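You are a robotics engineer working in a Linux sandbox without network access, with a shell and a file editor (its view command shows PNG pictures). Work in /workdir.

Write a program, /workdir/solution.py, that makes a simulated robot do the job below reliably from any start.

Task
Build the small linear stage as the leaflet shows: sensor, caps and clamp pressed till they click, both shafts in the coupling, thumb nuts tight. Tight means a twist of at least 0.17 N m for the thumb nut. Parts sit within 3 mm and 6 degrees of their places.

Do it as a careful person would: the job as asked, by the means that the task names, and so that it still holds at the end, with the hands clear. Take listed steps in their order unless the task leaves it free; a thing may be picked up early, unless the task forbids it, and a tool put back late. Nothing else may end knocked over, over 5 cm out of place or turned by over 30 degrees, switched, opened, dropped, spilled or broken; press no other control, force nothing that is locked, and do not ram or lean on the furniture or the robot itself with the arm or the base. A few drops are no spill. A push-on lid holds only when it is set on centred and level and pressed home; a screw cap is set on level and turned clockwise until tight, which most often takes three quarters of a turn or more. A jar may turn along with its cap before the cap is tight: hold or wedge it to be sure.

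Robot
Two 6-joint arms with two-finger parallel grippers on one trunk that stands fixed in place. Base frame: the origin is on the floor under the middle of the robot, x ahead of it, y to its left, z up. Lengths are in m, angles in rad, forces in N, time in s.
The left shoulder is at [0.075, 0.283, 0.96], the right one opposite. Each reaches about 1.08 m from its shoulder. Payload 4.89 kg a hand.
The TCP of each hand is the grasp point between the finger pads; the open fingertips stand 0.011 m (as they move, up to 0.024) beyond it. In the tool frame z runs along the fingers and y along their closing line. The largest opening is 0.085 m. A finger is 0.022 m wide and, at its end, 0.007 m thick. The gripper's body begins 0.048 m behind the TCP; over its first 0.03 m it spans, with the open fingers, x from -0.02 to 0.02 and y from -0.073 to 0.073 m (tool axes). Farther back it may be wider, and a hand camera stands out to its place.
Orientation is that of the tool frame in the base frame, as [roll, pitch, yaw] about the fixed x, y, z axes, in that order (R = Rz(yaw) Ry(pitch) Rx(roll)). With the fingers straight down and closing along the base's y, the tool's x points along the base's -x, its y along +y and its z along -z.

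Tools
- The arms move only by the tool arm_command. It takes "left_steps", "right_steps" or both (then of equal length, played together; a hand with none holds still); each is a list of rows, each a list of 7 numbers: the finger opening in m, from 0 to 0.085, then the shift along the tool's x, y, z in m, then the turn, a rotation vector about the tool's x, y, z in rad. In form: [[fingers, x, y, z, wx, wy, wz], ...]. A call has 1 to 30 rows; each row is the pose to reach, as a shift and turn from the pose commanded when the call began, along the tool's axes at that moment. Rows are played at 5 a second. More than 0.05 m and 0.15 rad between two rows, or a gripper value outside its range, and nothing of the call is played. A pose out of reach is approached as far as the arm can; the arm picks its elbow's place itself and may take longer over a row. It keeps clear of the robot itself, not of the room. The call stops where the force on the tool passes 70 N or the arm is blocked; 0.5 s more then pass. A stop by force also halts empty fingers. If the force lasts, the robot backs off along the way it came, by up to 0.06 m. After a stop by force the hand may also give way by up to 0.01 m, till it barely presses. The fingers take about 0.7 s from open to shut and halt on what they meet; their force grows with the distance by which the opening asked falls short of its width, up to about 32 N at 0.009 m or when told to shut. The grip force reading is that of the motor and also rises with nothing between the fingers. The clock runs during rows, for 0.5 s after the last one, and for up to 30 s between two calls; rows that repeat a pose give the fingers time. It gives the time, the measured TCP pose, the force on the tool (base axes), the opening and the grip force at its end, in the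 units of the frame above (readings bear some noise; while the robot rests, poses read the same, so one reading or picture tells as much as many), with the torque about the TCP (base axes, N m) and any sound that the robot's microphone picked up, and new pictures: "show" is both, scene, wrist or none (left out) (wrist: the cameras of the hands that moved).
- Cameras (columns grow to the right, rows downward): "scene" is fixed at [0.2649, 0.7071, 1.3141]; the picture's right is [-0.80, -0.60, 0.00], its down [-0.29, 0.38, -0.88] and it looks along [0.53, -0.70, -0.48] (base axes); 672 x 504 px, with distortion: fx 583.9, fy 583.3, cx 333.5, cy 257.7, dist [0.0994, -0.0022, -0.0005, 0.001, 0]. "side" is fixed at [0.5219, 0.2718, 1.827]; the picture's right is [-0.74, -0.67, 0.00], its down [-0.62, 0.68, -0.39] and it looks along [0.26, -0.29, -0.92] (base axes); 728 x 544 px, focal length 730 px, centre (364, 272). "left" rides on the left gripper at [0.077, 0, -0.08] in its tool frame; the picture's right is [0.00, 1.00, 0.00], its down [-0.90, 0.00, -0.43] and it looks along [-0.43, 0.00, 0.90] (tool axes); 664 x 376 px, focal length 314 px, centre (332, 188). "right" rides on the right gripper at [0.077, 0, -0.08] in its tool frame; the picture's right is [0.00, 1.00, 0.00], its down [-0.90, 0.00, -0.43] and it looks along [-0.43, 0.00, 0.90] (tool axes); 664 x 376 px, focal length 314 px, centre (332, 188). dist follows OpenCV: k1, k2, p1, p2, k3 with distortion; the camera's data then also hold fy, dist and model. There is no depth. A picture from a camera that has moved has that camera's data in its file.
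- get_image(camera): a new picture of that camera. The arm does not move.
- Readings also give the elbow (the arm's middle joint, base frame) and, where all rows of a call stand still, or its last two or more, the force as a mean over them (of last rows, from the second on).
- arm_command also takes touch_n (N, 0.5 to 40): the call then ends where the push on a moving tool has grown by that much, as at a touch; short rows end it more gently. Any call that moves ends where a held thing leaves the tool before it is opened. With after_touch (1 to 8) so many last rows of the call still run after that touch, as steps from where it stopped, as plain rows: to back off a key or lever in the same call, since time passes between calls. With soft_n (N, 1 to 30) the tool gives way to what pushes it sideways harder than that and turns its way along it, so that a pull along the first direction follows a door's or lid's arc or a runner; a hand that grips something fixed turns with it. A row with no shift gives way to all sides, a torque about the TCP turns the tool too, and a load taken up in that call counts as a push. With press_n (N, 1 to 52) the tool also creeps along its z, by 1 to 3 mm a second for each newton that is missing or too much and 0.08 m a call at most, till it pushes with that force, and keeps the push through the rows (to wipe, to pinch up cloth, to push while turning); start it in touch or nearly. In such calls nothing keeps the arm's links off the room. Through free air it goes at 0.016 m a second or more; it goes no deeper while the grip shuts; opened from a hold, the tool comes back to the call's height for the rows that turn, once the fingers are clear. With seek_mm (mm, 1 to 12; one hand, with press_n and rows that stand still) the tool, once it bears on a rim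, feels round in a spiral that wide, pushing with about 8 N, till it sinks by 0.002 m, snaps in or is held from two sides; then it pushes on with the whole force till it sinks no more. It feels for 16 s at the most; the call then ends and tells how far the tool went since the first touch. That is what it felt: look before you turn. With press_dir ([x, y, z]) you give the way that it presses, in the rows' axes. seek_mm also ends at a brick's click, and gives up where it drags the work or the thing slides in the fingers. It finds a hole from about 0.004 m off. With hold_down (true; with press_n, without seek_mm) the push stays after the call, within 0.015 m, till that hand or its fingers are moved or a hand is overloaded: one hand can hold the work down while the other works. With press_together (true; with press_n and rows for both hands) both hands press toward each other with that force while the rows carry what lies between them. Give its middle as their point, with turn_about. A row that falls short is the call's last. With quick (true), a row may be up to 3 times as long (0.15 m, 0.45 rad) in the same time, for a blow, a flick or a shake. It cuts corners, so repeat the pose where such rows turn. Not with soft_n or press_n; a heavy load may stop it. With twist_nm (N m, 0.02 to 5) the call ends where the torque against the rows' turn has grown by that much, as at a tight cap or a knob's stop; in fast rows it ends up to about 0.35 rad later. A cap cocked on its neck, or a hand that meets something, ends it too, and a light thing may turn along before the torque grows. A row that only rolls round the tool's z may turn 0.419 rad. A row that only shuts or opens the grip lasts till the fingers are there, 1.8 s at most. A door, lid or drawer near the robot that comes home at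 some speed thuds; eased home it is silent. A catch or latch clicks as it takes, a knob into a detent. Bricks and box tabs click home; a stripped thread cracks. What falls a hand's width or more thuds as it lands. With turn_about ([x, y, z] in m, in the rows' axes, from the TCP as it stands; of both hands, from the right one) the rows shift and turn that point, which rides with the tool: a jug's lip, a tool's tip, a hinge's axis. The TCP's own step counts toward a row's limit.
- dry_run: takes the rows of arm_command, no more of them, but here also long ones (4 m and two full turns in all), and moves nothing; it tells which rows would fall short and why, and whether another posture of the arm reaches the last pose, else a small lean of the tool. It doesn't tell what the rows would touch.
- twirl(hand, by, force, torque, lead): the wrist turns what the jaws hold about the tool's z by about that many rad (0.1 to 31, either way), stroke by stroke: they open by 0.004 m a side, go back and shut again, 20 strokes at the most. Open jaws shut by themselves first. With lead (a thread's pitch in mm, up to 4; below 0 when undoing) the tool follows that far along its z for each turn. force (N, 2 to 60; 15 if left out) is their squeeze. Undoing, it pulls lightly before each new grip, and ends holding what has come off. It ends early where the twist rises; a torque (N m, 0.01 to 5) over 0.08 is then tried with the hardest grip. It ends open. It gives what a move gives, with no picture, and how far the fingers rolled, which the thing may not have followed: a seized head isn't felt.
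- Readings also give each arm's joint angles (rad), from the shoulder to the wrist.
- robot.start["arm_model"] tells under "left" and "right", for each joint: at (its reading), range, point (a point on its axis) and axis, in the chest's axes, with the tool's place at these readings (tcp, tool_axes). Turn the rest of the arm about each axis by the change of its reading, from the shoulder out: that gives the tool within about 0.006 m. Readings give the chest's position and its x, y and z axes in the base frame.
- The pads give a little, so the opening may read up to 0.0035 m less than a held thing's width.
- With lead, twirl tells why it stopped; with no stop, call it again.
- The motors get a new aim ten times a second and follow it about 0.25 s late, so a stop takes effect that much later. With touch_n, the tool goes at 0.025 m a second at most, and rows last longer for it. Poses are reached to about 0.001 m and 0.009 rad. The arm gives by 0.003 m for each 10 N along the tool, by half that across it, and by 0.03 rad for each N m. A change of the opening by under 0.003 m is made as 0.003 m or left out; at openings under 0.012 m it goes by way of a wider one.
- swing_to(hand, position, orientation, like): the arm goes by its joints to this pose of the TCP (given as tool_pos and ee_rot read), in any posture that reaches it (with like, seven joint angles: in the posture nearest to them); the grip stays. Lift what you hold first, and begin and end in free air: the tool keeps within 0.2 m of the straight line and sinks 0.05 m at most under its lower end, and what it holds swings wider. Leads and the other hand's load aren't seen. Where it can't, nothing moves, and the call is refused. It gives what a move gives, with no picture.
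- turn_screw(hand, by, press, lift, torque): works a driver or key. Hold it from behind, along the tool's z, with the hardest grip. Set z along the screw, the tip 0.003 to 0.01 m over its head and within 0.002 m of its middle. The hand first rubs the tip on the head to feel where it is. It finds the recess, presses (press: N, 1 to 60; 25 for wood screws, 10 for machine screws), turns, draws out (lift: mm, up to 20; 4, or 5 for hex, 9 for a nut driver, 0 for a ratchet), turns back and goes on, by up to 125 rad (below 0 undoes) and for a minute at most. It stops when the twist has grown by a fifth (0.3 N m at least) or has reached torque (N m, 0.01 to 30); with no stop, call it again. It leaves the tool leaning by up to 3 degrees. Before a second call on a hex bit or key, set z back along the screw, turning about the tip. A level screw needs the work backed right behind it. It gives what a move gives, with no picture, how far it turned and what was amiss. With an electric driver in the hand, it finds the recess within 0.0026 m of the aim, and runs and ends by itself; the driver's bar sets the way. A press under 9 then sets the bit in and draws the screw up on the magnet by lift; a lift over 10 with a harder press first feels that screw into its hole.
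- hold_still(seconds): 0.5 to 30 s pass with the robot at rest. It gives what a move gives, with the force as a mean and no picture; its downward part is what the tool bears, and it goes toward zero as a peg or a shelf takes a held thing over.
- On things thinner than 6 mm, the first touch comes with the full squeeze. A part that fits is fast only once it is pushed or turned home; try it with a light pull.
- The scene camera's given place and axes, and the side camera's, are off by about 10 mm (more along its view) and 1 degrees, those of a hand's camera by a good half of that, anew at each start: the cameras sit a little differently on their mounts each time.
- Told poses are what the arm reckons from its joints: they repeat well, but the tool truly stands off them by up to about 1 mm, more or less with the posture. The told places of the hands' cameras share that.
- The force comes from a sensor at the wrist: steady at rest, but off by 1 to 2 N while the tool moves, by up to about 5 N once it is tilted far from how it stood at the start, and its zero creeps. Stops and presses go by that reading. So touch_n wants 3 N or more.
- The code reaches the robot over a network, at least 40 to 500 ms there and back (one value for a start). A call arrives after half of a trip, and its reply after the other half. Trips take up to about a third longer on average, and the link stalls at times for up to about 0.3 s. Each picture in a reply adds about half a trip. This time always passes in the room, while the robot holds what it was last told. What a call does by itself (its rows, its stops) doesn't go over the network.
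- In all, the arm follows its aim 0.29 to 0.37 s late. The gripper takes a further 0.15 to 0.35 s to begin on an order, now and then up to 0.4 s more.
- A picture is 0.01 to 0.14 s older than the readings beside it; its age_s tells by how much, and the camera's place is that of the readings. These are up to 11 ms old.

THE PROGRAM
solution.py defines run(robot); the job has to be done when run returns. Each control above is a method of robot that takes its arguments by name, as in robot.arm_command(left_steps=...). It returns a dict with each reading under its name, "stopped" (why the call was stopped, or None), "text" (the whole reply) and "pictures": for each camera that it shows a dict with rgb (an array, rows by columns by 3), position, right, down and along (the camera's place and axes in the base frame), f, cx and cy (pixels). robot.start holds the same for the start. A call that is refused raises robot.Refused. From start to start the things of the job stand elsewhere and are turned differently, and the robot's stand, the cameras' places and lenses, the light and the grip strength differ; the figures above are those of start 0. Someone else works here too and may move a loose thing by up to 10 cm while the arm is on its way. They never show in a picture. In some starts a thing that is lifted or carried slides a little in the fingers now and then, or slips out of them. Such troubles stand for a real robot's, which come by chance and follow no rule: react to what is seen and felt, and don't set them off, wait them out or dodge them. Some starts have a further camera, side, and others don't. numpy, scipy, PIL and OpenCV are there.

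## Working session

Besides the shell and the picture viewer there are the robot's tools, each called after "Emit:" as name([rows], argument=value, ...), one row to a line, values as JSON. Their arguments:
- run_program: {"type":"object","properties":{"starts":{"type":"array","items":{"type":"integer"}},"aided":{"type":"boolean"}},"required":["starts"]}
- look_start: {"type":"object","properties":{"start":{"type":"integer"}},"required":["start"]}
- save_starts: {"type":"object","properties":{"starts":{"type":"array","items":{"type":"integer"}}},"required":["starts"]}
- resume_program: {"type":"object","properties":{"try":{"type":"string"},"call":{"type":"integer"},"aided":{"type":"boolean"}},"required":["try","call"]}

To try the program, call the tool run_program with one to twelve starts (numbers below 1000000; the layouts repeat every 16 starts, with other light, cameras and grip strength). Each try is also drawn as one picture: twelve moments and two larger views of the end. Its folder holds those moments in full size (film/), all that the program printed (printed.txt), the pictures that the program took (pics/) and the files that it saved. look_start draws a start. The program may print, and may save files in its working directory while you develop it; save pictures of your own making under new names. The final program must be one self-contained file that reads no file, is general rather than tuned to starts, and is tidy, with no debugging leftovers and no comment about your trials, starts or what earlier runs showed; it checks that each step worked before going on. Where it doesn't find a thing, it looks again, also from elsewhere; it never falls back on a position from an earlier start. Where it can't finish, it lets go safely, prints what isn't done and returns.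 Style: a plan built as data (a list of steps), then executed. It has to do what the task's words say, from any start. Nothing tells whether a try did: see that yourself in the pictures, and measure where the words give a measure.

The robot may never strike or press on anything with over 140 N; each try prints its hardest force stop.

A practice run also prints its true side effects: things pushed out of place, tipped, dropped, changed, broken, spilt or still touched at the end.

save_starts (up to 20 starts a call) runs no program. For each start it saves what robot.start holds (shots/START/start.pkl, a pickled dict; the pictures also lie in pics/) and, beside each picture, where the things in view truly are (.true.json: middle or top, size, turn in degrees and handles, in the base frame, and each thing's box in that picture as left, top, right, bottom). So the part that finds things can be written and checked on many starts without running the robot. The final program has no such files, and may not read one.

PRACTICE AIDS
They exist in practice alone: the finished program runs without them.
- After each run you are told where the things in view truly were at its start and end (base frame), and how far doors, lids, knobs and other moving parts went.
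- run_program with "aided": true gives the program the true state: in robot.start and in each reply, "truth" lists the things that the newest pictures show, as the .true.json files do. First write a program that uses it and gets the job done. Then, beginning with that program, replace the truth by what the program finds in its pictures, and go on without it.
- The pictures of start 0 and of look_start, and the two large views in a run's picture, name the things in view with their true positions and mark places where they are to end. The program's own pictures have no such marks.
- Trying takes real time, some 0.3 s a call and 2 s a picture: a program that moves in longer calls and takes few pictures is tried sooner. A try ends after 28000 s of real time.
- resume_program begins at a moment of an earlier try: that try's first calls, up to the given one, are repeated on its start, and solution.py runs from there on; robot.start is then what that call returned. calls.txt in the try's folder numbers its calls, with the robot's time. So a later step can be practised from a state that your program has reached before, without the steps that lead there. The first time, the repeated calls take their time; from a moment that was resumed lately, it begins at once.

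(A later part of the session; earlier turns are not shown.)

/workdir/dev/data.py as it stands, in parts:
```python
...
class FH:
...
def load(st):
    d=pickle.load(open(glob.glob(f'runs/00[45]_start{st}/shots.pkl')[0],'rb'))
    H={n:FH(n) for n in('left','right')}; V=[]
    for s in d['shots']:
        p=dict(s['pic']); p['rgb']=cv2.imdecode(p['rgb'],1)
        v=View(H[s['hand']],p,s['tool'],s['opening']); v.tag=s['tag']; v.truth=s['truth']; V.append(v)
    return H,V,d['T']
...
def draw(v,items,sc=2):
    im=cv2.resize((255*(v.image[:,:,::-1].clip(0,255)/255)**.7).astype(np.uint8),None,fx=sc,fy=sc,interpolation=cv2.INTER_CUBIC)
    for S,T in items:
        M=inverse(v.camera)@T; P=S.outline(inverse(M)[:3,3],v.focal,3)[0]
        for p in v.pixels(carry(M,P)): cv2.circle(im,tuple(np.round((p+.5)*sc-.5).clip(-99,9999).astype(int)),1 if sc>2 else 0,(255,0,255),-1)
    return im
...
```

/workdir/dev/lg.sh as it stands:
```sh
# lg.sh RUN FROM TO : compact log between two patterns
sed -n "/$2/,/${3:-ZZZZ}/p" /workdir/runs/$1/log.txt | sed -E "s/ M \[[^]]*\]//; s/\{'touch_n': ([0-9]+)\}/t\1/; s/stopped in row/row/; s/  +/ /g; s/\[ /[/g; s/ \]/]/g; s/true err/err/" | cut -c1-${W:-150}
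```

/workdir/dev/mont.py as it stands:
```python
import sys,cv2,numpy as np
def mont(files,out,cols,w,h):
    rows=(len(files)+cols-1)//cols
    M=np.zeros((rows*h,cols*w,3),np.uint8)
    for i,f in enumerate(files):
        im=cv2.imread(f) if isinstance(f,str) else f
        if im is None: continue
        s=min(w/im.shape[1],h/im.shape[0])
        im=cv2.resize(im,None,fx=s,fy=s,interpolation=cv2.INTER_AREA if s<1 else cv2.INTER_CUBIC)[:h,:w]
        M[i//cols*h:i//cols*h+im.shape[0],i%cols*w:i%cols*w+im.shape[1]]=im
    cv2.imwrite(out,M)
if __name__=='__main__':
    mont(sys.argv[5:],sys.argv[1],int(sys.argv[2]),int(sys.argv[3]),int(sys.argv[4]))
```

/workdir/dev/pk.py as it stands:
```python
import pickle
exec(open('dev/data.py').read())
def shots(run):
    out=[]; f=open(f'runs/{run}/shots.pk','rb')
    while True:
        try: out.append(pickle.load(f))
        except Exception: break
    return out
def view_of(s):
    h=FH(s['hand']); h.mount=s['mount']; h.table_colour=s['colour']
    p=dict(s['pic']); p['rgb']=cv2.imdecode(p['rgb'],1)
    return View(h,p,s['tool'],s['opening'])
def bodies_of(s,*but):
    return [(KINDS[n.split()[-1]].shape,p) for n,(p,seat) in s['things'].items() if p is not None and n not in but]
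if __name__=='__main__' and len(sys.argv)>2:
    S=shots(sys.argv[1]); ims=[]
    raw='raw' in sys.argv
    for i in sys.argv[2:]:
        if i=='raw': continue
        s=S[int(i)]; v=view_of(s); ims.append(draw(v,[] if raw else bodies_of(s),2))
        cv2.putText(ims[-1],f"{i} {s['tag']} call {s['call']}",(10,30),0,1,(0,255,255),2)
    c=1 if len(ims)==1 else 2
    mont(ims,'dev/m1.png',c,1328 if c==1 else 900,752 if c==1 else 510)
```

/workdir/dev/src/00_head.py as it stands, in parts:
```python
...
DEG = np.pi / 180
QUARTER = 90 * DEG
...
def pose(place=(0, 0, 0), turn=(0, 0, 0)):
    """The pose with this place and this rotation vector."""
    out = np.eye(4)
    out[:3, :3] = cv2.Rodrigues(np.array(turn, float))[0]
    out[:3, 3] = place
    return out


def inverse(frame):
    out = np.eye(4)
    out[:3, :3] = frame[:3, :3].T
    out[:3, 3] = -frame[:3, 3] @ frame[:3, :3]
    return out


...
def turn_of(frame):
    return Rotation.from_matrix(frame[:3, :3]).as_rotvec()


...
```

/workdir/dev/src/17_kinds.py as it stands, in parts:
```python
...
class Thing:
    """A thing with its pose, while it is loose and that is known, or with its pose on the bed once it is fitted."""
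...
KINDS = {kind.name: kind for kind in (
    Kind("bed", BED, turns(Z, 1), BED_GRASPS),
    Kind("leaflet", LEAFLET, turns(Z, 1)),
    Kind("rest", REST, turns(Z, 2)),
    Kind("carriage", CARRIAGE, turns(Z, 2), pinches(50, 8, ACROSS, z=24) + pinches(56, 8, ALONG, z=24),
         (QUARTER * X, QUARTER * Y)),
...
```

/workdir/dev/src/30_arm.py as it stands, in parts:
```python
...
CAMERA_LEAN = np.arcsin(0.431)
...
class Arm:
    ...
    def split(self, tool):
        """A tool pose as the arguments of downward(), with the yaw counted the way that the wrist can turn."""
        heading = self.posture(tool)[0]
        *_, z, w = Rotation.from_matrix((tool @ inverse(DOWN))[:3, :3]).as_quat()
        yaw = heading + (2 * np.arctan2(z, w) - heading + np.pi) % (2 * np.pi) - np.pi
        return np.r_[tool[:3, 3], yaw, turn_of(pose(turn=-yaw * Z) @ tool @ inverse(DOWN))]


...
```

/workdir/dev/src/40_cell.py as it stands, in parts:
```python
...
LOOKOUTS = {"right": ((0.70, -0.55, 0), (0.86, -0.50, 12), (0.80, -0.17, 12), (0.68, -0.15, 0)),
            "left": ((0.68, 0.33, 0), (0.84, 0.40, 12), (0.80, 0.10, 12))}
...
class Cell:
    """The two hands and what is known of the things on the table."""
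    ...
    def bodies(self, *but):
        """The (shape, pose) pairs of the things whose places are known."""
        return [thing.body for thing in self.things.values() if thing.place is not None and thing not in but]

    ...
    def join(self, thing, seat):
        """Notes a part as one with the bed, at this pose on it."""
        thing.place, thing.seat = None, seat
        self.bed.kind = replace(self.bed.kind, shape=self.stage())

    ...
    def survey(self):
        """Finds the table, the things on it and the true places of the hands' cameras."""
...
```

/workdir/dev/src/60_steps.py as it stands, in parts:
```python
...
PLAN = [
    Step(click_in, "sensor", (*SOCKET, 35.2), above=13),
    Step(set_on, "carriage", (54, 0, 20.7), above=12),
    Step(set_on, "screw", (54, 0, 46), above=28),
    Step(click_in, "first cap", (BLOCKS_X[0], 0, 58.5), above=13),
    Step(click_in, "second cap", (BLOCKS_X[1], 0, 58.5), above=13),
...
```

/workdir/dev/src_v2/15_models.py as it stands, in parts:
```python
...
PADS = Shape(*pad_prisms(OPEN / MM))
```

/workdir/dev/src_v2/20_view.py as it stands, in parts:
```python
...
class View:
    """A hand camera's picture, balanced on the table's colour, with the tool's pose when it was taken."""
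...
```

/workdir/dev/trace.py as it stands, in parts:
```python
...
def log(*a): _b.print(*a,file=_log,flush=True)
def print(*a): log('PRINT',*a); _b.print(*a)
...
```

View /workdir/dev/m1.png

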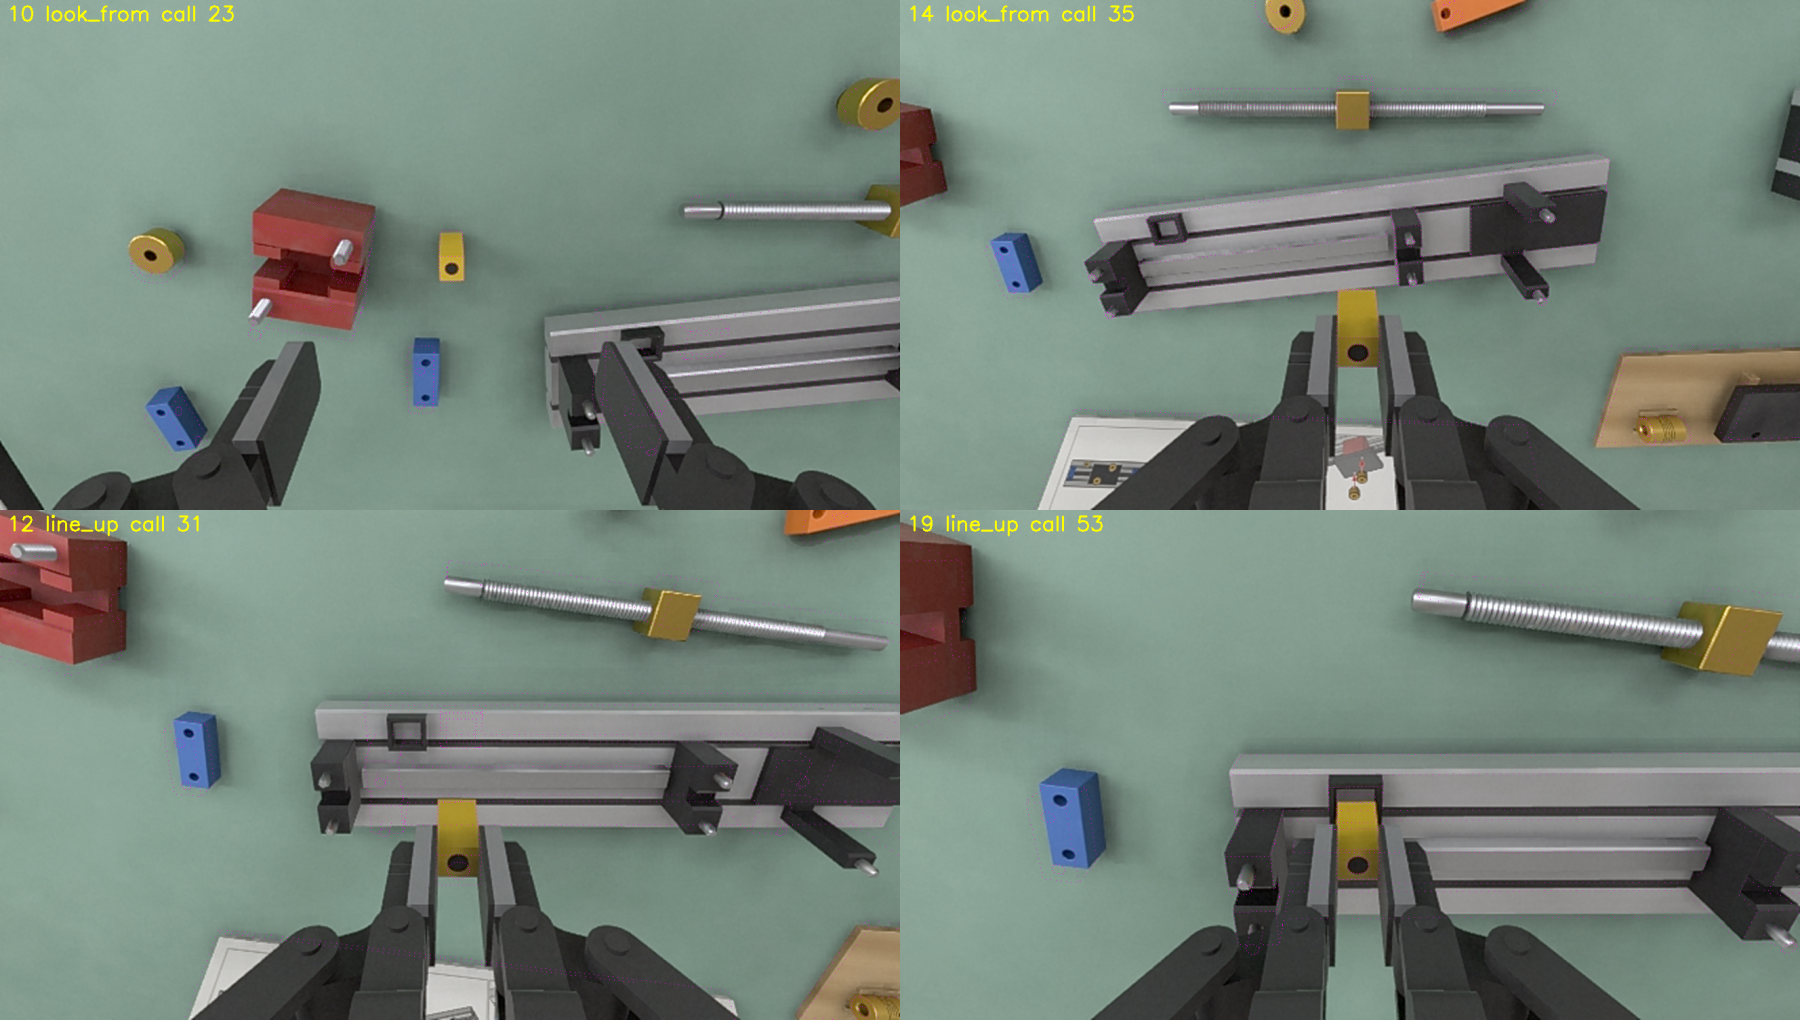

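```bash
cd /workdir; cat dev/data.py | head -50; cat > dev/sv.py <<'EOF'
# replay the survey of runs: sv.py RUN...
import sys; B=sys.argv[1:]; sys.argv=['x']
exec(open('dev/pk.py').read())
TOLD=pose((0.077,0,-0.08),-CAMERA_LEAN*Y)@pose(turn=QUARTER*Z)
def first(run,n):
    f=open(f'runs/{run}/shots.pk','rb'); return [pickle.load(f) for _ in range(n)]
def mk(s,h):
    p=dict(s['pic']); p['rgb']=cv2.imdecode(p['rgb'],1); return View(h,p,s['tool'],s['opening'])
def pm(h): d=inverse(TOLD)@h.mount; return f'{d[:3,3]*1000}{turn_of(d)/DEG}'
def setup(run):
    S=first(run,9); c=Cell.__new__(Cell); c.hands=[FH(n) for n in LOOKOUTS]
    for h in c.hands: h.mount=TOLD; h.table_colour=None
    c.things={n:Thing(KINDS[n.split()[-1]]) for n in('bed','leaflet','rest',*[s.part for s in PLAN])}; c.bed=c.things['bed']
    V={h:[mk(s,h) for s in S if s['hand']==h.name][1:] for h in c.hands}; c.look_round=lambda h:V[h]
    return c,V,S
np.set_printoptions(precision=1,suppress=True)
if B:
  _c=calibrate; _f=find_pads
  def calibrate(h,*a): _c(h,*a); print('  cal',h.name,pm(h),len(a[1]))
  def find_pads(h,*a): _f(h,*a); print('  pads',h.name,pm(h))
  for run in B:
    c,V,S=setup(run); c.survey(); print(run,c.bed.place[:3,3]*1000)
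EOF
OMP_NUM_THREADS=1 python3 dev/sv.py 014_start38 014_start41
```

```text
import pickle,glob,sys,time
for f in sorted(glob.glob('dev/src/*.py')): exec(compile(open(f).read(),f,'exec'))
np.set_printoptions(suppress=True,linewidth=220,precision=2)
sys.path.insert(0,'dev')
from mont import mont
class FH:
    def __init__(s,n):
        s.name=n; s.table_colour=None; s.told_mount=pose((0.077, 0, -0.08), -CAMERA_LEAN * Y) @ pose(turn=90 * DEG * Z); s.mount=s.told_mount.copy()
def load(st):
    d=pickle.load(open(glob.glob(f'runs/00[45]_start{st}/shots.pkl')[0],'rb'))
    H={n:FH(n) for n in('left','right')}; V=[]
    for s in d['shots']:
        p=dict(s['pic']); p['rgb']=cv2.imdecode(p['rgb'],1)
        v=View(H[s['hand']],p,s['tool'],s['opening']); v.tag=s['tag']; v.truth=s['truth']; V.append(v)
    return H,V,d['T']
def true_pose(t):
    n=t['name']; T=pose(t['centre'],t['yaw']*DEG*Z)
    off={'stage bed':(0,0,-.038),'small carriage':(0,0,-.027),'lead screw':(.003,0,0),'stepper motor':(-.008,0,0),'parts rest':(0,0,-.008),'leaflet':(0,0,-.133)}.get(n,(0,0,0))
    if n=='shaft coupling': T=T@pose((0,0,-.0005),82*DEG*Z)
    return T@pose(off)
TSHAPE={'stage bed':BED,'small carriage':CARRIAGE,'lead screw':SCREW,'stepper motor':MOTOR,'shaft coupling':COUPLING,'stage plate':PLATE,'limit sensor':SENSOR,'bearing cap':CAP,'motor clamp':CLAMP,'thumb nut':NUT}
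def draw(v,items,sc=2):
    im=cv2.resize((255*(v.image[:,:,::-1].clip(0,255)/255)**.7).astype(np.uint8),None,fx=sc,fy=sc,interpolation=cv2.INTER_CUBIC)
    for S,T in items:
        M=inverse(v.camera)@T; P=S.outline(inverse(M)[:3,3],v.focal,3)[0]
        for p in v.pixels(carry(M,P)): cv2.circle(im,tuple(np.round((p+.5)*sc-.5).clip(-99,9999).astype(int)),1 if sc>2 else 0,(255,0,255),-1)
    return im
TK={'stage bed':'bed','small carriage':'carriage','lead screw':'screw','stepper motor':'motor','shaft coupling':'coupling','stage plate':'plate','limit sensor':'sensor','bearing cap':'cap','motor clamp':'clamp','thumb nut':'nut','parts rest':'rest','leaflet':'leaflet'}
  pads right [ -3.  -3. -14.][0. 0. 0.]
  cal right [ -3.3  -3.9 -14.3][-0.4  0.3 -0.1] 0
  pads left [  0.   4. -14.][0. 0. 0.]
  cal left [  1.3   2.6 -14.1][-0.2 -0.5  0.2] 0
  cal right [ -3.1  -6.4 -13.6][-1.8  0.3  0.1] 13
  cal left [  1.    2.6 -14.1][-0.2 -0.4  0.1] 13
014_start38 [825.2 -44.1 733.7]
  pads right [  3.  -4. -14.][0. 0. 0.]
  cal right [  3.4  -4.7 -14.2][ 0.  -0.2 -0.4] 0
  pads left [ 1. -8. -2.][0. 0. 0.]
  cal left [ 0.8 -6.5 -3.9][ 0.7 -0.1  0.2] 0
  cal right [  3.3  -5.6 -13.9][-0.5 -0.1 -0.3] 13
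  cal left [ 0.3 -6.1 -3.9][0.9 0.2 0.2] 13
014_start41 [ 873.8 -178.7  736.4]
```

```bash
cd /workdir; cat > /tmp/d3.py <<'EOF'
import sys; sys.argv=['x']
exec(open('dev/sv.py').read())
ims=[]
for run,hi in (('014_start38',0),('014_start38',1),('014_start41',0),('014_start36',0)):
    c,V,S=setup(run); h=c.hands[hi]; find_pads(h,V[h]); calibrate(h,V[h],[]); v=V[h][0]
    im=draw(v,[(PADS,v.tool)],4); ims.append(np.hstack([im[4*235:,4*150:4*250],im[4*235:,4*425:4*525]]))
mont(ims,'dev/m1.png',2,800,564)
EOF
OMP_NUM_THREADS=1 python3 /tmp/d3.py
```

```text
(no output)
```

View /workdir/dev/m1.png

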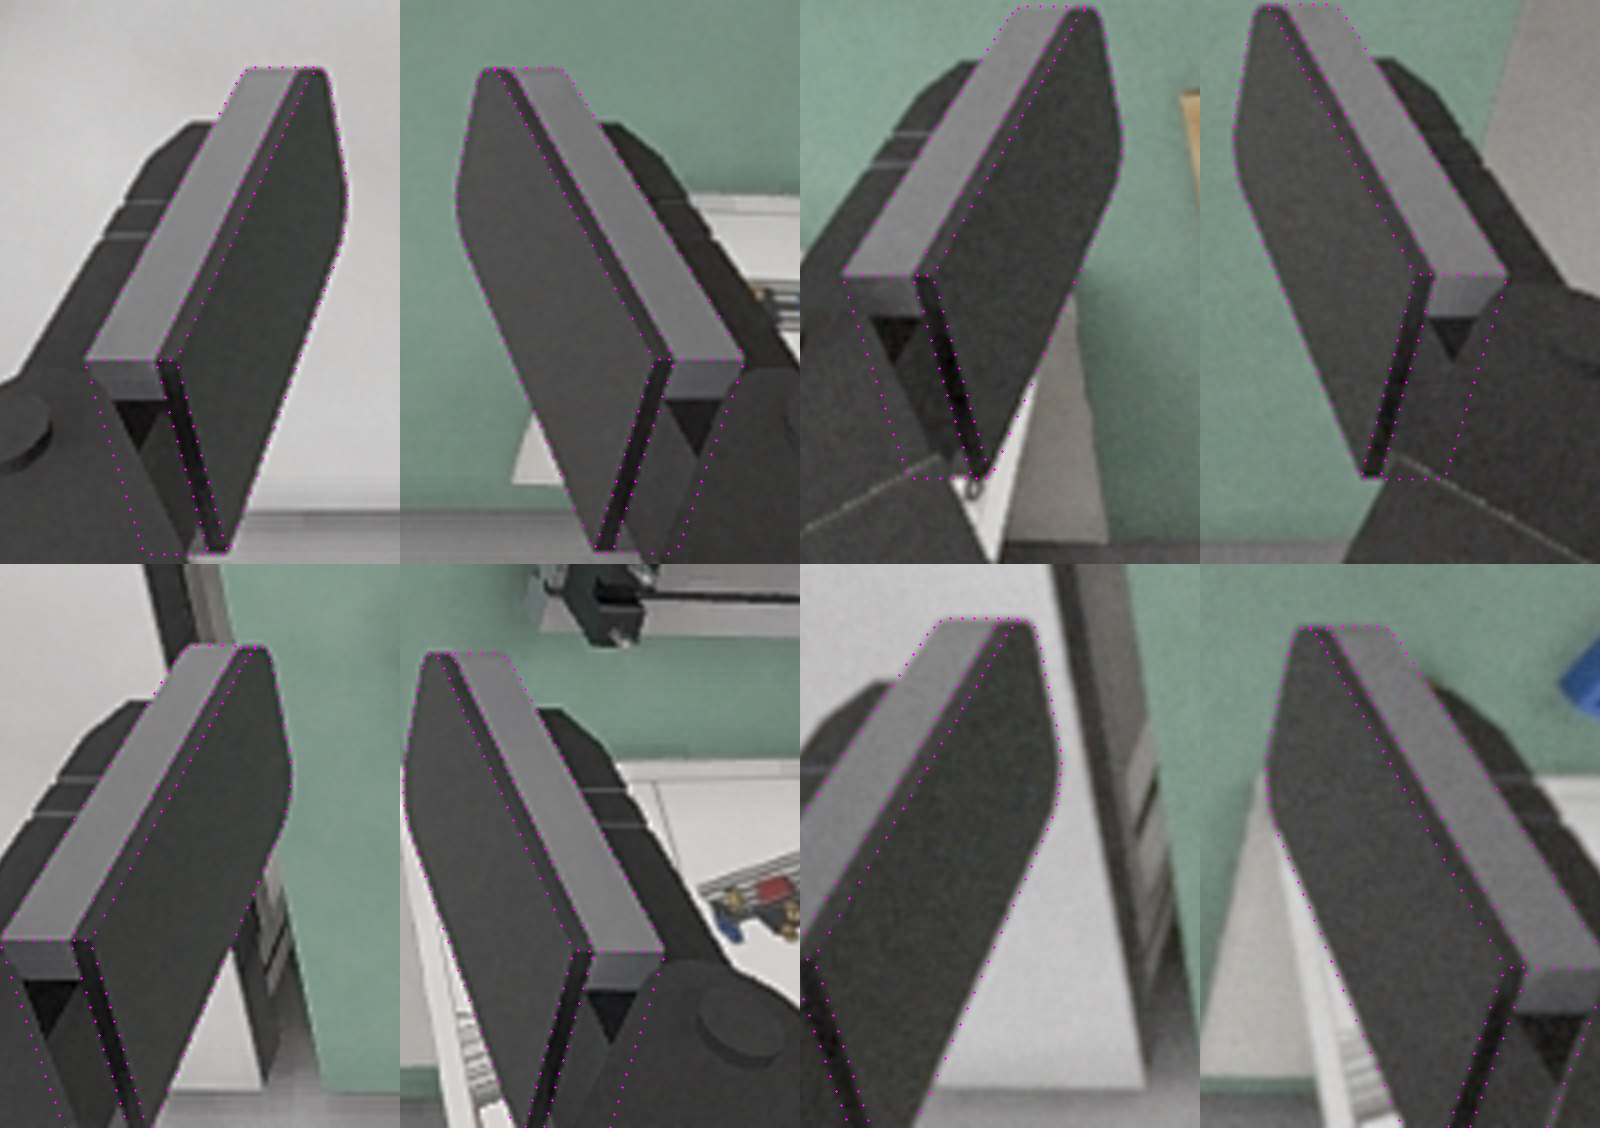

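```bash
cd /workdir; cat > /tmp/d4.py <<'EOF'
import sys; sys.argv=['x']
exec(open('dev/sv.py').read())
np.set_printoptions(precision=2)
for r in sorted(glob.glob('runs/014*')):
    S=first(r[5:],14); print(r[-2:],*[h['offset']*1000 for h in S[3]['hands']],'|',*[h['offset']*1000 for h in S[13]['hands']])
S=shots('014_start38')
for s in S[2:20]: print(s['hand'],s['hands'][0]['offset']*1000,turn_of(s['hands'][0]['tool'])/DEG)
EOF
OMP_NUM_THREADS=1 python3 /tmp/d4.py; python3 -c "
import pickle; s=pickle.load(open('shots/6/start.pkl','rb')); print({k:v for k,v in s['pictures']['right'].items() if k!='rgb'}, s['right_tool_pos'], s['right_ee_rot'])"
```

```text
32 [ 0.4   0.38 -0.86] [-1.23  1.13  0.37] | [ 0.52  0.21 -0.89] [-0.82  0.68  0.21]
34 [-0.36 -0.46 -0.92] [ 0.76 -0.39  0.06] | [-0.2  -0.42 -0.4 ] [ 0.94 -0.41  0.25]
36 [-0.55 -0.03 -1.04] [ 0.64 -0.95 -0.05] | [-0.29  0.2  -0.83] [ 0.62 -1.31  0.11]
37 [ 0.02 -0.44 -1.03] [ 1.08  0.73 -0.32] | [ 0.18 -0.31 -0.94] [ 1.17  0.41 -0.16]
38 [ 5.8  -0.07 -7.47] [-0.29  0.94 -1.09] | [ 4.51  0.27 -8.58] [ 0.45  0.59 -0.95]
40 [-0.03  0.32 -0.71] [-1.16  0.64  0.15] | [ 0.24  0.6  -1.07] [-0.78  0.73 -0.09]
41 [ 2.64  0.18 -4.7 ] [-0.92 -0.89  0.29] | [-0.49  2.65 -5.1 ] [-1.18 -0.53 -0.04]
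42 [-0.25  0.17 -0.85] [-0.33 -1.57 -0.03] | [-0.15  0.07 -0.84] [-0.33 -1.33  0.19]
44 [ 0.01 -0.43 -0.75] [0.93 0.15 0.13] | [-0.06 -0.45 -0.97] [ 0.86  0.14 -0.34]
45 [-0.19  0.03 -0.74] [ 0.53 -0.81  0.03] | [-0.16  0.08 -0.88] [ 0.75 -0.96  0.21]
46 [-0.32  0.17 -0.85] [-0.62 -0.93  0.09] | [-0.44  0.5  -0.74] [-0.46 -1.16  0.34]
47 [-0.01  0.34 -0.93] [-1.08  0.21 -0.18] | [-0.18  0.26 -0.78] [-1.22 -0.02  0.27]
right [ 4.17  0.11 -8.63] [   0.21 -179.9     0.07]
right [ 5.8  -0.07 -7.47] [  0.03 167.96   0.19]
right [ 5.94  0.27 -7.1 ] [  0.02 167.91   0.11]
right [ 4.29  0.25 -8.8 ] [  -0.03 -179.92    0.03]
left [ 4.29  0.25 -8.8 ] [   0.14 -179.77    0.04]
left [ 4.29  0.25 -8.8 ] [   0.14 -179.77    0.04]
left [ 4.29  0.25 -8.8 ] [   0.14 -179.77    0.04]
right [ 3.77  0.08 -8.53] [   0.   -179.9     0.02]
right [ 4.15  0.4  -8.94] [  -0.   -179.89   -0.  ]
right [ 0.56  4.19 -8.52] [-127.35  126.92   -0.03]
right [ 4.1   0.48 -8.42] [  11.27 -179.64    0.16]
right [ 4.51  0.27 -8.58] [   0.03 -179.94   -0.05]
right [ 4.2   0.38 -8.89] [   0.02 -179.93   -0.07]
right [ 3.81  0.25 -8.78] [   0.13 -177.97    0.18]
right [ 4.64  0.08 -8.76] [  0.68 179.97   0.07]
right [ 4.07  0.18 -8.63] [  0.68 179.95   0.07]
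right [ 4.33  0.6  -8.73] [-10.41 178.77   0.44]
right [ 4.2   0.7  -8.83] [  10.4  -178.41    0.6 ]
{'position': array([ 0.5377, -0.3569,  1.09  ]), 'right': array([ 4.e-04,  1.e+00, -3.e-04]), 'down': array([ 9.018e-01, -2.000e-04,  4.320e-01]), 'along': array([ 4.320e-01, -5.000e-04, -9.018e-01]), 'f': 314.2, 'cx': 332.0, 'cy': 188.0, 'age_s': 0.03} [0.6144, -0.3569, 1.0111] [-3.141, 0.002, -3.141]
```

```bash
cd /workdir; cat > /tmp/d4.py <<'EOF'
import sys,re; sys.argv=['x']
exec(open('dev/sv.py').read())
np.set_printoptions(precision=1)
for r in sorted(glob.glob('runs/014*')):
    S=shots(r[5:]); E={'left':[],'right':[]}; 
    for l in open(r+'/log.txt'):
        m=re.search(r'inspect (sensor|cap|clamp|nut|carriage|screw|motor|plate) True.*pic (\d+).*true err \[([^\]]*)\]',l)
        if m: E[S[int(m[2])]['hand']].append(np.array(m[3].split(),float))
    out=[]
    for i,h in enumerate(('right','left')):
        D=[s['hands'][i] for s in S[2:] if s['hand']==h]
        A=np.concatenate([np.c_[np.eye(3),d['tool'][:3,:3]] for d in D]); b=np.concatenate([d['offset'] for d in D])*1000
        x=np.linalg.lstsq(np.r_[A,.1*np.eye(6)],np.r_[b,np.zeros(6)],rcond=None)[0]
        out.append(f"{h[0]} base {x[:3]} tool {x[3:]} sd {np.std(A@x-b):.2f} err {np.median(E[h],0) if E[h] else ''}")
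    print(r[-2:],*out)
EOF
OMP_NUM_THREADS=1 python3 /tmp/d4.py
```

```text
32 r base [ 0.3  0.2 -0.8] tool [-0.   0.1  0.1] sd 0.16 err [-0.7 -0.2 -0.3] l base [-1.   0.7  0.8] tool [-0.1  0.1  0.6] sd 0.15 err [-1.2  1.5 -0.8]
34 r base [-0.2 -0.4 -0.8] tool [-0.  0. -0.] sd 0.15 err [-0.5 -0.5 -0.4] l base [ 0.8 -0.6  0.8] tool [-0.   0.1  0.7] sd 0.16 err [ 1.1 -0.8 -0.7]
36 r base [-0.5 -0.1 -0.7] tool [-0.  -0.1  0.2] sd 0.17 err [-1.5 -0.3 -0.5] l base [ 0.6 -1.   0.3] tool [ 0.  -0.1  0.2] sd 0.17 err [ 0.8 -0.4 -0.5]
37 r base [ 0.1 -0.4 -0.8] tool [ 0.  -0.   0.1] sd 0.13 err [-0.4  0.8  0.3] l base [1.3 0.3 0.7] tool [0.  0.1 0.6] sd 0.15 err [ 0.9 -0.7  0. ]
38 r base [ 0.3  0.3 -0.7] tool [-3.9 -0.1  7.9] sd 0.16 err [ 2.1  0.9 -0.2] l base [-0.8  0.4 -1.2] tool [-1.1  0.4  0.2] sd 0.14 err 
40 r base [ 0.2  0.3 -0.9] tool [-0.   0.1 -0.1] sd 0.15 err [ 0.2 -0.2 -0.4] l base [-0.9  0.7  0.3] tool [ 0.  -0.   0.2] sd 0.15 err [-1.1  0.5 -0.4]
41 r base [-0.3  0.3 -1.1] tool [-2.  0.  4.] sd 0.15 err [ 1.5  0.2 -2.6] l base [-0.6 -0.4  0.6] tool [ 0.6 -0.4  0.4] sd 0.16 err 
42 r base [-0.4  0.1 -0.3] tool [0.  0.1 0.6] sd 0.15 err [-0.8  0.5 -0.3] l base [-0.3 -1.2  0.4] tool [0.  0.  0.2] sd 0.18 err [ 0.2 -0.9 -0.2]
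44 r base [ 0.1 -0.3 -0.5] tool [0.  0.  0.3] sd 0.15 err [-1.3 -0.7 -0.5] l base [1.  0.1 0.2] tool [0.  0.  0.1] sd 0.14 err [ 1.1  1.  -0.7]
45 r base [-0.3 -0.1 -1.2] tool [-0.   0.  -0.4] sd 0.17 err [-0.9  0.3 -0.3] l base [ 0.6 -1.   0.4] tool [0.  0.1 0.2] sd 0.16 err [ 0.9 -0.2 -0.3]
46 r base [-0.4  0.3 -0.9] tool [-0. -0.  0.] sd 0.15 err [-0.2  0.  -0.8] l base [-0.4 -1.3  0.1] tool [-0.  -0.  -0.1] sd 0.17 err [-0.2  0.  -0.6]
47 r base [ 0.   0.3 -0.5] tool [ 0.1 -0.1  0.3] sd 0.17 err [-0.8  0.6 -0.2] l base [-1.1  0.1 -0.4] tool [-0.1 -0.1 -0.4] sd 0.17 err [-1.1  0.5 -0.3]
```

```bash
cd /workdir; W=130 sh dev/lg.sh 014_start32 "STEP start_thread first" "STEP tighten second" | grep -v "bed True\|twirl\|'by'" | awk 'NR<26 || NR>72' | head -75; W=130 sh dev/lg.sh 014_start41 "STEP set_on screw" | head -12
```

```text
STEP start_thread first nut call 239 t 535.9 cpu 61
 inspect nut True [720.2 -432.4 748.5][-0. -0. 2.1] pic 67 | err [-0.8 -0.4 -0.5] tilt 0 on bed [405.4 -146.9 9.]
 grasp right w 0.022 cost 0.0 lean 0 roll 0 spare 268 stop False
 # 247 r t7 F [-0.5, 0.1, -0.5] w 0.0 row 7 (right hand): the held thing left the tool; the commanded pose is now the measured one
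TROUBLE the nut slipped out of the fingers score 0.81 pic 68 call 247
 spot nut True [713.1 -481.9 748.7][2.5 180. -0.] pics [70] | err [-0.9 0.1 -0.3] tilt 180 on bed [455.6 -152.2 9.]
 inspect nut True [712.9 -482.3 748.7][8.7 179.7 -0.] pic 71 | err [-1.1 -0.3 -0.3] tilt 180 on bed [455.6 -152.2 9.]
 grasp right w 0.022 cost 0.09 lean 0 roll -3 spare 273 stop [750. -310. 765.1] 0
 load pic 73 score 0.75 d [-0.1 0.1 0.3] [-0. -0.6 -0.] w 0.0213 | err [-1. -0.6 -0.8] tilt 180 on bed [281.4 -121.3 39.]
 # 263 r t4 F [-0.6, -0.5, 1.3] w 0.0213 row 9 touch 
 at [280.7 -123.5 9.6][-129.1 125.2 0.2]
 inspect nut True [749.3 -309.5 748.7][-8.3 179.8 0.] pic 74 | err [-0.7 -0.5 -0.3] tilt 180 on bed [281.4 -122.3 9.]
 grasp right w 0.022 cost 0.09 lean 0 roll 7 spare 230 stop [750. -310. 765.1] 0
 load pic 76 score 0.74 d [-0. 0.2 0.4] [0. -0.6 -0.] w 0.0216 | err [-1.3 -0. -0.8] tilt 180 on bed [282.4 -121.2 39.]
 # 277 r t4 F [-0.9, 0.1, 0.4] w 0.0216 row 9 touch 
 at [281.4 -123.7 9.9][-129. 124.8 0.1]
 inspect nut True [749.4 -310.2 748.7][-14.1 179.4 0.] pic 77 | err [-1.6 -0.2 -0.3] tilt 180 on bed [282.4 -121.2 9.]
 grasp right w 0.022 cost 0.09 lean 0 roll -4 spare 230 stop [750. -310. 765.1] 0
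 load pic 79 score 0.74 d [-0.2 0.1 0.4] [-0. -0.5 -0.] w 0.0213 | err [-0.2 -0.2 -0.6] tilt 179 on bed [282.4 -121.2 39.]
 # 291 r t4 F [-0.2, 0.7, 1.6] w 0.0213 row 10 touch 
 at [281.5 -122.5 9.3][-129.4 125. -0.3]
 inspect nut True [750.4 -310.4 748.7][-2.9 180. 0.] pic 80 | err [-0.6 -0.4 -0.3] tilt 180 on bed [282.4 -121.2 9.]
 grasp right w 0.022 cost 0.09 lean 0 roll 4 spare 229 stop [750. -310. 765.1] 0
 # 302 r {} F [-0.4, 0.3, 1.0] w 0.0 row 10 (right hand): the held thing left the tool; the commanded pose is now the measured one
TROUBLE the nut slipped out of the fingers score 0.83 pic 81 call 302
 # 433 r {'twist_nm': 0.1} F [-1.1, -0.4, 0.6] w 0.0213 None 
 # 434 r t4 F [-1.6, 0.1, -1.8] w 0.0213 row 5 touch 
 at [35.9 -19.8 82.7][0.1 0. -48.4]
 # 435 r t5 F [-1.1, 0.2, -2.9] w 0.0213 row 7 touch 
 at [35.8 -19.8 83.][-0.1 0.1 -48.3]
STEP tighten first nut call 437 t 892.6 cpu 77
TROUBLE the first nut does not get tight score 0.69 pic 112 call 447
 SEATED nut True 0.69 [36.5 -20. 77.] pic 114 | carriage[55. -0.1 20.5] screw[55. -0.2 46.] coupling[-63. -0.2 45.] motor[-116. -0
STEP true_up plate call 455 t 1128.8 cpu 79
 SEATED plate True 0.59 [54. 0. 62.7] pic 115 | carriage[55. -0.1 20.5] screw[55. -0.2 46.] coupling[-63. -0.2 45.] motor[-116. -0
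STEP start_thread second nut call 457 t 1132.7 cpu 80
 inspect nut True [838.4 -400.1 748.4][-0. -0. -1.6] pic 116 | err [-0.6 -0.1 -0.6] tilt 0 on bed [369.3 -30.1 9.]
 grasp right w 0.022 cost 0.0 lean 0 roll 7 spare 148 stop False
 # 466 r {} F [-1.0, -0.6, -0.4] w 0.0 row 11 (right hand): the held thing left the tool; the commanded pose is now the measured o
TROUBLE the nut slipped out of the fingers score 0.81 pic 117 call 466
 spot nut True [863.2 -307.9 750.8][-24.3 87.6 24.3] pics [118] | err [0.2 -2.9 -0.2] tilt 56 on bed [273.5 -9.5 11.]
 inspect nut True [865.3 -306.4 750.8][121.3 12.1 -121.3] pic 119 | err [2.3 -1.4 -0.2] tilt 56 on bed [273.5 -9.5 11.]
 grasp right w 0.022 cost 0.0 lean 30 roll 13 spare 236 stop [720.9 -220.9 761.] 60
TROUBLE the fingers did not close on the nut as they should score 0.29 pic 120 call 477
 inspect nut True [863.2 -305.6 750.7][61. 74.2 -61.] pic 122 | err [0.2 -0.6 -0.3] tilt 90 on bed [273.5 -9.5 11.]
 grasp right w 0.022 cost 0.09 lean 30 roll 115 spare 96 stop [721.8 -221.8 761.7] 60
 # 488 r {} F [-0.8, 0.5, 0.6] w 0.0 row 16 (right hand): the held thing left the tool; the commanded pose is now the measured one
TROUBLE the nut slipped out of the fingers score 0.84 pic 123 call 488
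 spot nut True [857.1 -224.5 750.8][79.7 61.9 -79.7] pics [124] | err [0.1 0.5 -0.2] tilt 90 on bed [193.8 -18.2 11.]
 inspect nut True [857.1 -225. 750.7][78.5 62.8 -78.5] pic 125 | err [0.1 0. -0.3] tilt 90 on bed [193.8 -18.2 11.]
 grasp right w 0.022 cost 0.09 lean 30 roll 81 spare 158 stop [721.8 -221.8 761.7] 60
 load pic 127 score 0.84 d [0.4 0.1 0.5] [-0. -0.4 -0.1] w 0.0216 | err [0.7 -0.5 0.2] tilt 0 on bed [182.9 -166.7 39.]
 # 503 r t4 F [-0.7, -1.3, -0.3] w 0.0216 row 10 touch 
 at [182.6 -165.9 9.6][0.3 -0.1 46.9]
 inspect nut True [709.2 -209.3 749.1][0. -0. -47.5] pic 128 | err [-0.8 -0.3 0.1] tilt 0 on bed [182.9 -165.7 9.]
 grasp right w 0.022 cost 0.0 lean 0 roll 6 spare 245 stop False
 load pic 130 score 0.74 d [-0.1 0.1 0.3] [-0. -0.1 -0.] w 0.0216 | err [-0.7 0.1 -0.1] tilt 0 on bed [72.3 20.5 109.]
 load pic 131 score 0.64 d [0.1 0.2 0.2] [-0. -0.1 -0.] w 0.0216 | err [-0.1 -0.1 -0.1] tilt 0 on bed [72.4 19.5 87.]
 # 519 r t4 F [0.2, 0.5, 1.2] w 0.0216 row 6 touch 
 at [71.8 19.7 83.6][0.4 -0. 105.1]
 # 520 r {'twist_nm': 0.1} F [-0.2, 0.4, 1.4] w 0.0216 None 
 # 521 r t4 F [-0.6, -0.5, -1.0] w 0.0213 row 7 touch 
 at [71.6 20.5 83.6][0.3 0.1 -51.2]
 # 522 r t5 F [-1.2, -0.2, -2.3] w 0.0213 row 8 touch 
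 at [72. 20.4 83.9][0.3 0.1 -51.2]
STEP tighten second nut call 524 t 1279.8 cpu 92
STEP set_on screw call 126 t 243.4 cpu 41
 inspect screw True [736.9 -130.2 750.3][-0. -0. 94.2] pic 35 | err [0.1 0.8 -0.7] tilt 0 on bed [-43.2 -137.8 11.]
 grasp right w 0.01 cost 0.0 lean 0 roll -95 spare 204 stop False
 # 135 r {} F [0.2, -0.2, 0.0] w 0.0 row 17 (right hand): the held thing left the tool; the commanded pose is now the measured one
TROUBLE the screw slipped out of the fingers score 0.44 pic 36 call 135
 spot screw False [778.8 -195.1 750.8][0.2 -0. -164.6] pics [37] | err [10.8 -13.2 -8.2] tilt 45 on bed [6.6 -104.8 19.]
 inspect bed True [876.4 -178.2 735.5][0.3 -0.2 -91.7] pic 37 | err [3.4 0.8 -4.5] tilt 0
 spot screw False [778.8 -195.1 750.8][0.2 -0. -164.6] pics [38] | err [10.8 -13.2 -8.2] tilt 45 on bed [6.6 -104.8 19.]
 inspect screw False [778.8 -195.1 750.8][0.2 -0. -164.6] pic 38 | err [10.8 -13.2 -8.2] tilt 45 on bed [6.6 -104.8 19.]
 spot screw False [778.8 -195.1 750.8][0.2 -0. -164.6] pics [39] | err [10.8 -13.2 -8.2] tilt 45 on bed [6.6 -104.8 19.]
 inspect screw False [778.8 -195.1 750.8][0.2 -0. -164.6] pic 39 | err [10.8 -13.2 -8.2] tilt 45 on bed [6.6 -104.8 19.]
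 spot screw False [778.8 -195.1 750.8][0.2 -0. -164.6] pics [40] | err [10.8 -13.2 -8.2] tilt 45 on bed [6.6 -104.8 19.]
```

```bash
cd /workdir; W=130 sh dev/lg.sh 014_start40 "STEP slide_on motor" | head -14;  W=130 sh dev/lg.sh 014_start34 "STEP slide_on motor" | head -8; for r in 32 44 45; do grep -B4 -A2 "did not close on the \(plate\|motor\)" runs/014_start$r/log.txt | sed -E 's/ +/ /g' | cut -c1-140; done; grep -h "SEATED plate False" runs/014*/log.txt | cut -c1-60
```

```text
STEP slide_on motor call 162 t 357.0 cpu 49
 inspect motor True [783.9 336.4 760.8][0. -0.1 -89.7] pic 45 | err [-1.1 0.4 -0.2] tilt 0 on bed [-336.8 -45.4 21.]
 grasp left w 0.042 cost 0.09 lean 0 roll -95 spare 201 stop False
 load pic 47 score 0.86 d [-0.2 -0. -0.1] [-0.1 -0.2 0.1] w 0.042 | err [-0.4 -0.2 0.2] tilt 0 on bed [-136.2 -1.3 121.]
 bed False 0.32 d [0. 0. 0.][0. 0. 0.] | err [-0.6 1. 0.5] tilt 0
TROUBLE the bed is no longer where it was score 0.32 pic 47 call 172
 inspect bed True [846.9 3. 740.4][0.1 -0.1 -86.6] pic 48 | err [-1.1 1. 0.4] tilt 0
 load pic 49 score 0.9 d [-0.1 -0. -0.2] [0. -0.4 0.] w 0.042 | err [-0.7 0.8 -0.1] tilt 1 on bed [-4.2 -137. 51.]
 # 178 l t4 F [-1.1, 0.2, -2.6] w 0.042 row 10 touch 
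 at [-4.7 -136.3 21.4][-130.6 -123.7 -0.1]
 inspect motor True [709.7 0.1 760.5][-180. -0. 0.] pic 50 | err [-1.3 0.1 -0.5] tilt 0 on bed [-5.2 -136.9 21.]
 grasp left w 0.042 cost 0.09 lean 0 roll 23 spare 170 stop False
 load pic 52 score 0.86 d [-0.4 0.1 -0.4] [-0.1 -0.5 -0.2] w 0.042 | err [-0.5 0.3 0.3] tilt 0 on bed [-135.2 -1.5 121.]
 bed False 0.35 d [0. 0. 0.][0. 0. 0.] | err [-1.1 1. 0.4] tilt 0
STEP slide_on motor call 143 t 307.3 cpu 48
 inspect motor True [669.4 -49.7 760.1][-0. -0. 91.9] pic 43 | err [0.1 -0.7 -0.9] tilt 0 on bed [29.2 -165.8 21.]
 grasp left w 0.042 cost 0.0 lean 0 roll -59 spare 144 stop False
 load pic 45 score 0.88 d [0.6 0.1 -0.9] [0.2 -0.2 -0.] w 0.0421 | err [0.9 -1.1 0.1] tilt 0 on bed [-135.1 0.4 121.]
 bed True 0.37 d [-0.2 -0.7 -0.3][-0. 0. -0.1] | err [0.1 -1. 0.2] tilt 0
 load pic 46 score 0.88 d [0.6 0.1 -0.9] [0.1 -0.2 -0.] w 0.0421 | err [0.7 -0.7 -0.3] tilt 1 on bed [-135.1 0.4 101.]
 bed False 0.34 d [0. 0. 0.][0. 0. 0.] | err [0.1 -1. 0.2] tilt 0
TROUBLE the bed is no longer where it was score 0.34 pic 46 call 158
 # 203 l {'touch_n': 4} F [-1.2, -0.4, 1.4] M [0.0, -0.11, 0.01] w 0.0581 stopped in row 9 touch 
 at [-118.6 -155.7 5.2][ 0. 0.1 92. ]
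 inspect plate True [729.8 90.7 744.6][-0. 0. 0.1] pic 57 | true err [-1.2 1.7 -0.4] tilt 0 on bed [-115.7 -155.1 5. ]
 grasp right w 0.058 cost 0.0 lean 0 roll -28 spare 84 stop False
TROUBLE the fingers did not close on the plate as they should score 0.95 pic 58 call 215
 spot plate False [731.5 88.8 744.6][-0. 0. 0.1] pics [59] | true err [ 78.5 -60.2 -0.4] tilt 0 on bed [-172.9 -235.2 5. ]
 inspect bed True [881.6 -32.8 739.2][ -0.1 0.1 -91.8] pic 59 | true err [-0.4 -0.8 -0.8] tilt 0
 inspect bed True [ 865.8 -152.6 738.7][ -0.1 0.2 -88.9] pic 75 | true err [-1.2 -0.6 -1.3] tilt 0
 spot plate True [719.4 89.5 744.7][-0. 0. 0.3] pics [76] | true err [ 0.4 1.5 -0.3] tilt 0 on bed [-242.5 -143.8 5. ]
 inspect plate True [720.1 89.3 744.3][-0. 0.1 0.3] pic 77 | true err [ 1.1 1.3 -0.7] tilt 0 on bed [-242.5 -143.8 5. ]
 grasp right w 0.058 cost 0.0 lean 0 roll -28 spare 93 stop False
TROUBLE the fingers did not close on the plate as they should score 0.96 pic 78 call 306
 spot plate True [754.2 41.7 744.5][-0.1 0. 2.8] pics [79] | true err [-0.8 -1.3 -0.5] tilt 0 on bed [-196.9 -108.6 5. ]
 inspect bed True [ 865.7 -152.5 738.9][ -0.2 0.2 -88.9] pic 79 | true err [-1.3 -0.5 -1.1] tilt 0
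 SEATED coupling True 0.76 [-64.1 0. 46. ] pic 40 | carriage[55. 0. 20.5] screw[56. 0. 46.] coupling[-64. 1. 45.]
STEP slide_on motor call 144 t 292.3 cpu 47
 inspect motor True [712.6 325.8 760.6][ 0. -0. 95.] pic 41 | true err [ 0.9 -0.2 -0.4] tilt 0 on bed [-345. -124.3 21. ]
 grasp left w 0.042 cost 0.0 lean 0 roll -87 spare 264 stop False
TROUBLE the fingers did not close on the motor as they should score 0.81 pic 42 call 153
 inspect bed True [835.2 -18.7 739.7][ -0.1 0. -90.2] pic 43 | true err [-0.8 0.3 -0.3] tilt 0
 spot motor True [707.2 398.8 760.7][-0. 0.1 95.7] pics [44] | true err [ 0.3 -0.2 -0.3] tilt 0 on bed [-418. -129.2 21. ]
   SEATED plate False 0.53 [54.   0.  62.7] pic 134 | carria
   SEATED plate False 0.52 [54.   0.  62.7] pic 80 | carriag
   SEATED plate False 0.47 [54.   0.  62.7] pic 80 | carriag
   SEATED plate False 0.5 [54.   0.  62.7] pic 99 | carriage
   SEATED plate False 0.53 [54.   0.  62.7] pic 87 | carriag
   SEATED plate False 0.55 [54.   0.  62.7] pic 72 | carriag
   SEATED plate False 0.52 [54.   0.  62.7] pic 83 | carriag
```

```bash
cd /workdir; python3 - <<'EOF'
s=open('dev/pk.py').read()
s=s.replace('''    return [(KINDS[n.split()[-1]].shape,p) for n,(p,seat) in s['things'].items() if p is not None and n not in but]''','''    c=cell_of(s); return c.bodies(*[c.things[n] for n in but])
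def cell_of(s):
    c=Cell.__new__(Cell); c.things={n:Thing(KINDS[n.split()[-1]],p) for n,(p,seat) in s['things'].items()}; c.bed=c.things['bed']; c.top=s['top']
    for n,(p,seat) in s['things'].items():
        if seat is not None: c.join(c.things[n],seat)
    return c''')
s=s.replace("""    S=shots(sys.argv[1]); ims=[]""","""    ims=[]; shots=lru_cache(shots)""").replace("s=S[int(i)];","s=shots(sys.argv[1]+(i.split(':')[0] if ':' in i else ''))[int(i.split(':')[-1])];").replace("1328 if c==1 else 900,752 if c==1 else 510","1328 if c==1 else 800,752 if c==1 else 453")
open('dev/pk.py','w').write(s)
s=open('dev/data.py').read().replace("1 if sc>2 else 0","1"); open('dev/data.py','w').write(s)
EOF
python3 dev/pk.py 014_start 40:47 34:46 36:80 45:87
```

```text
(no output)
```

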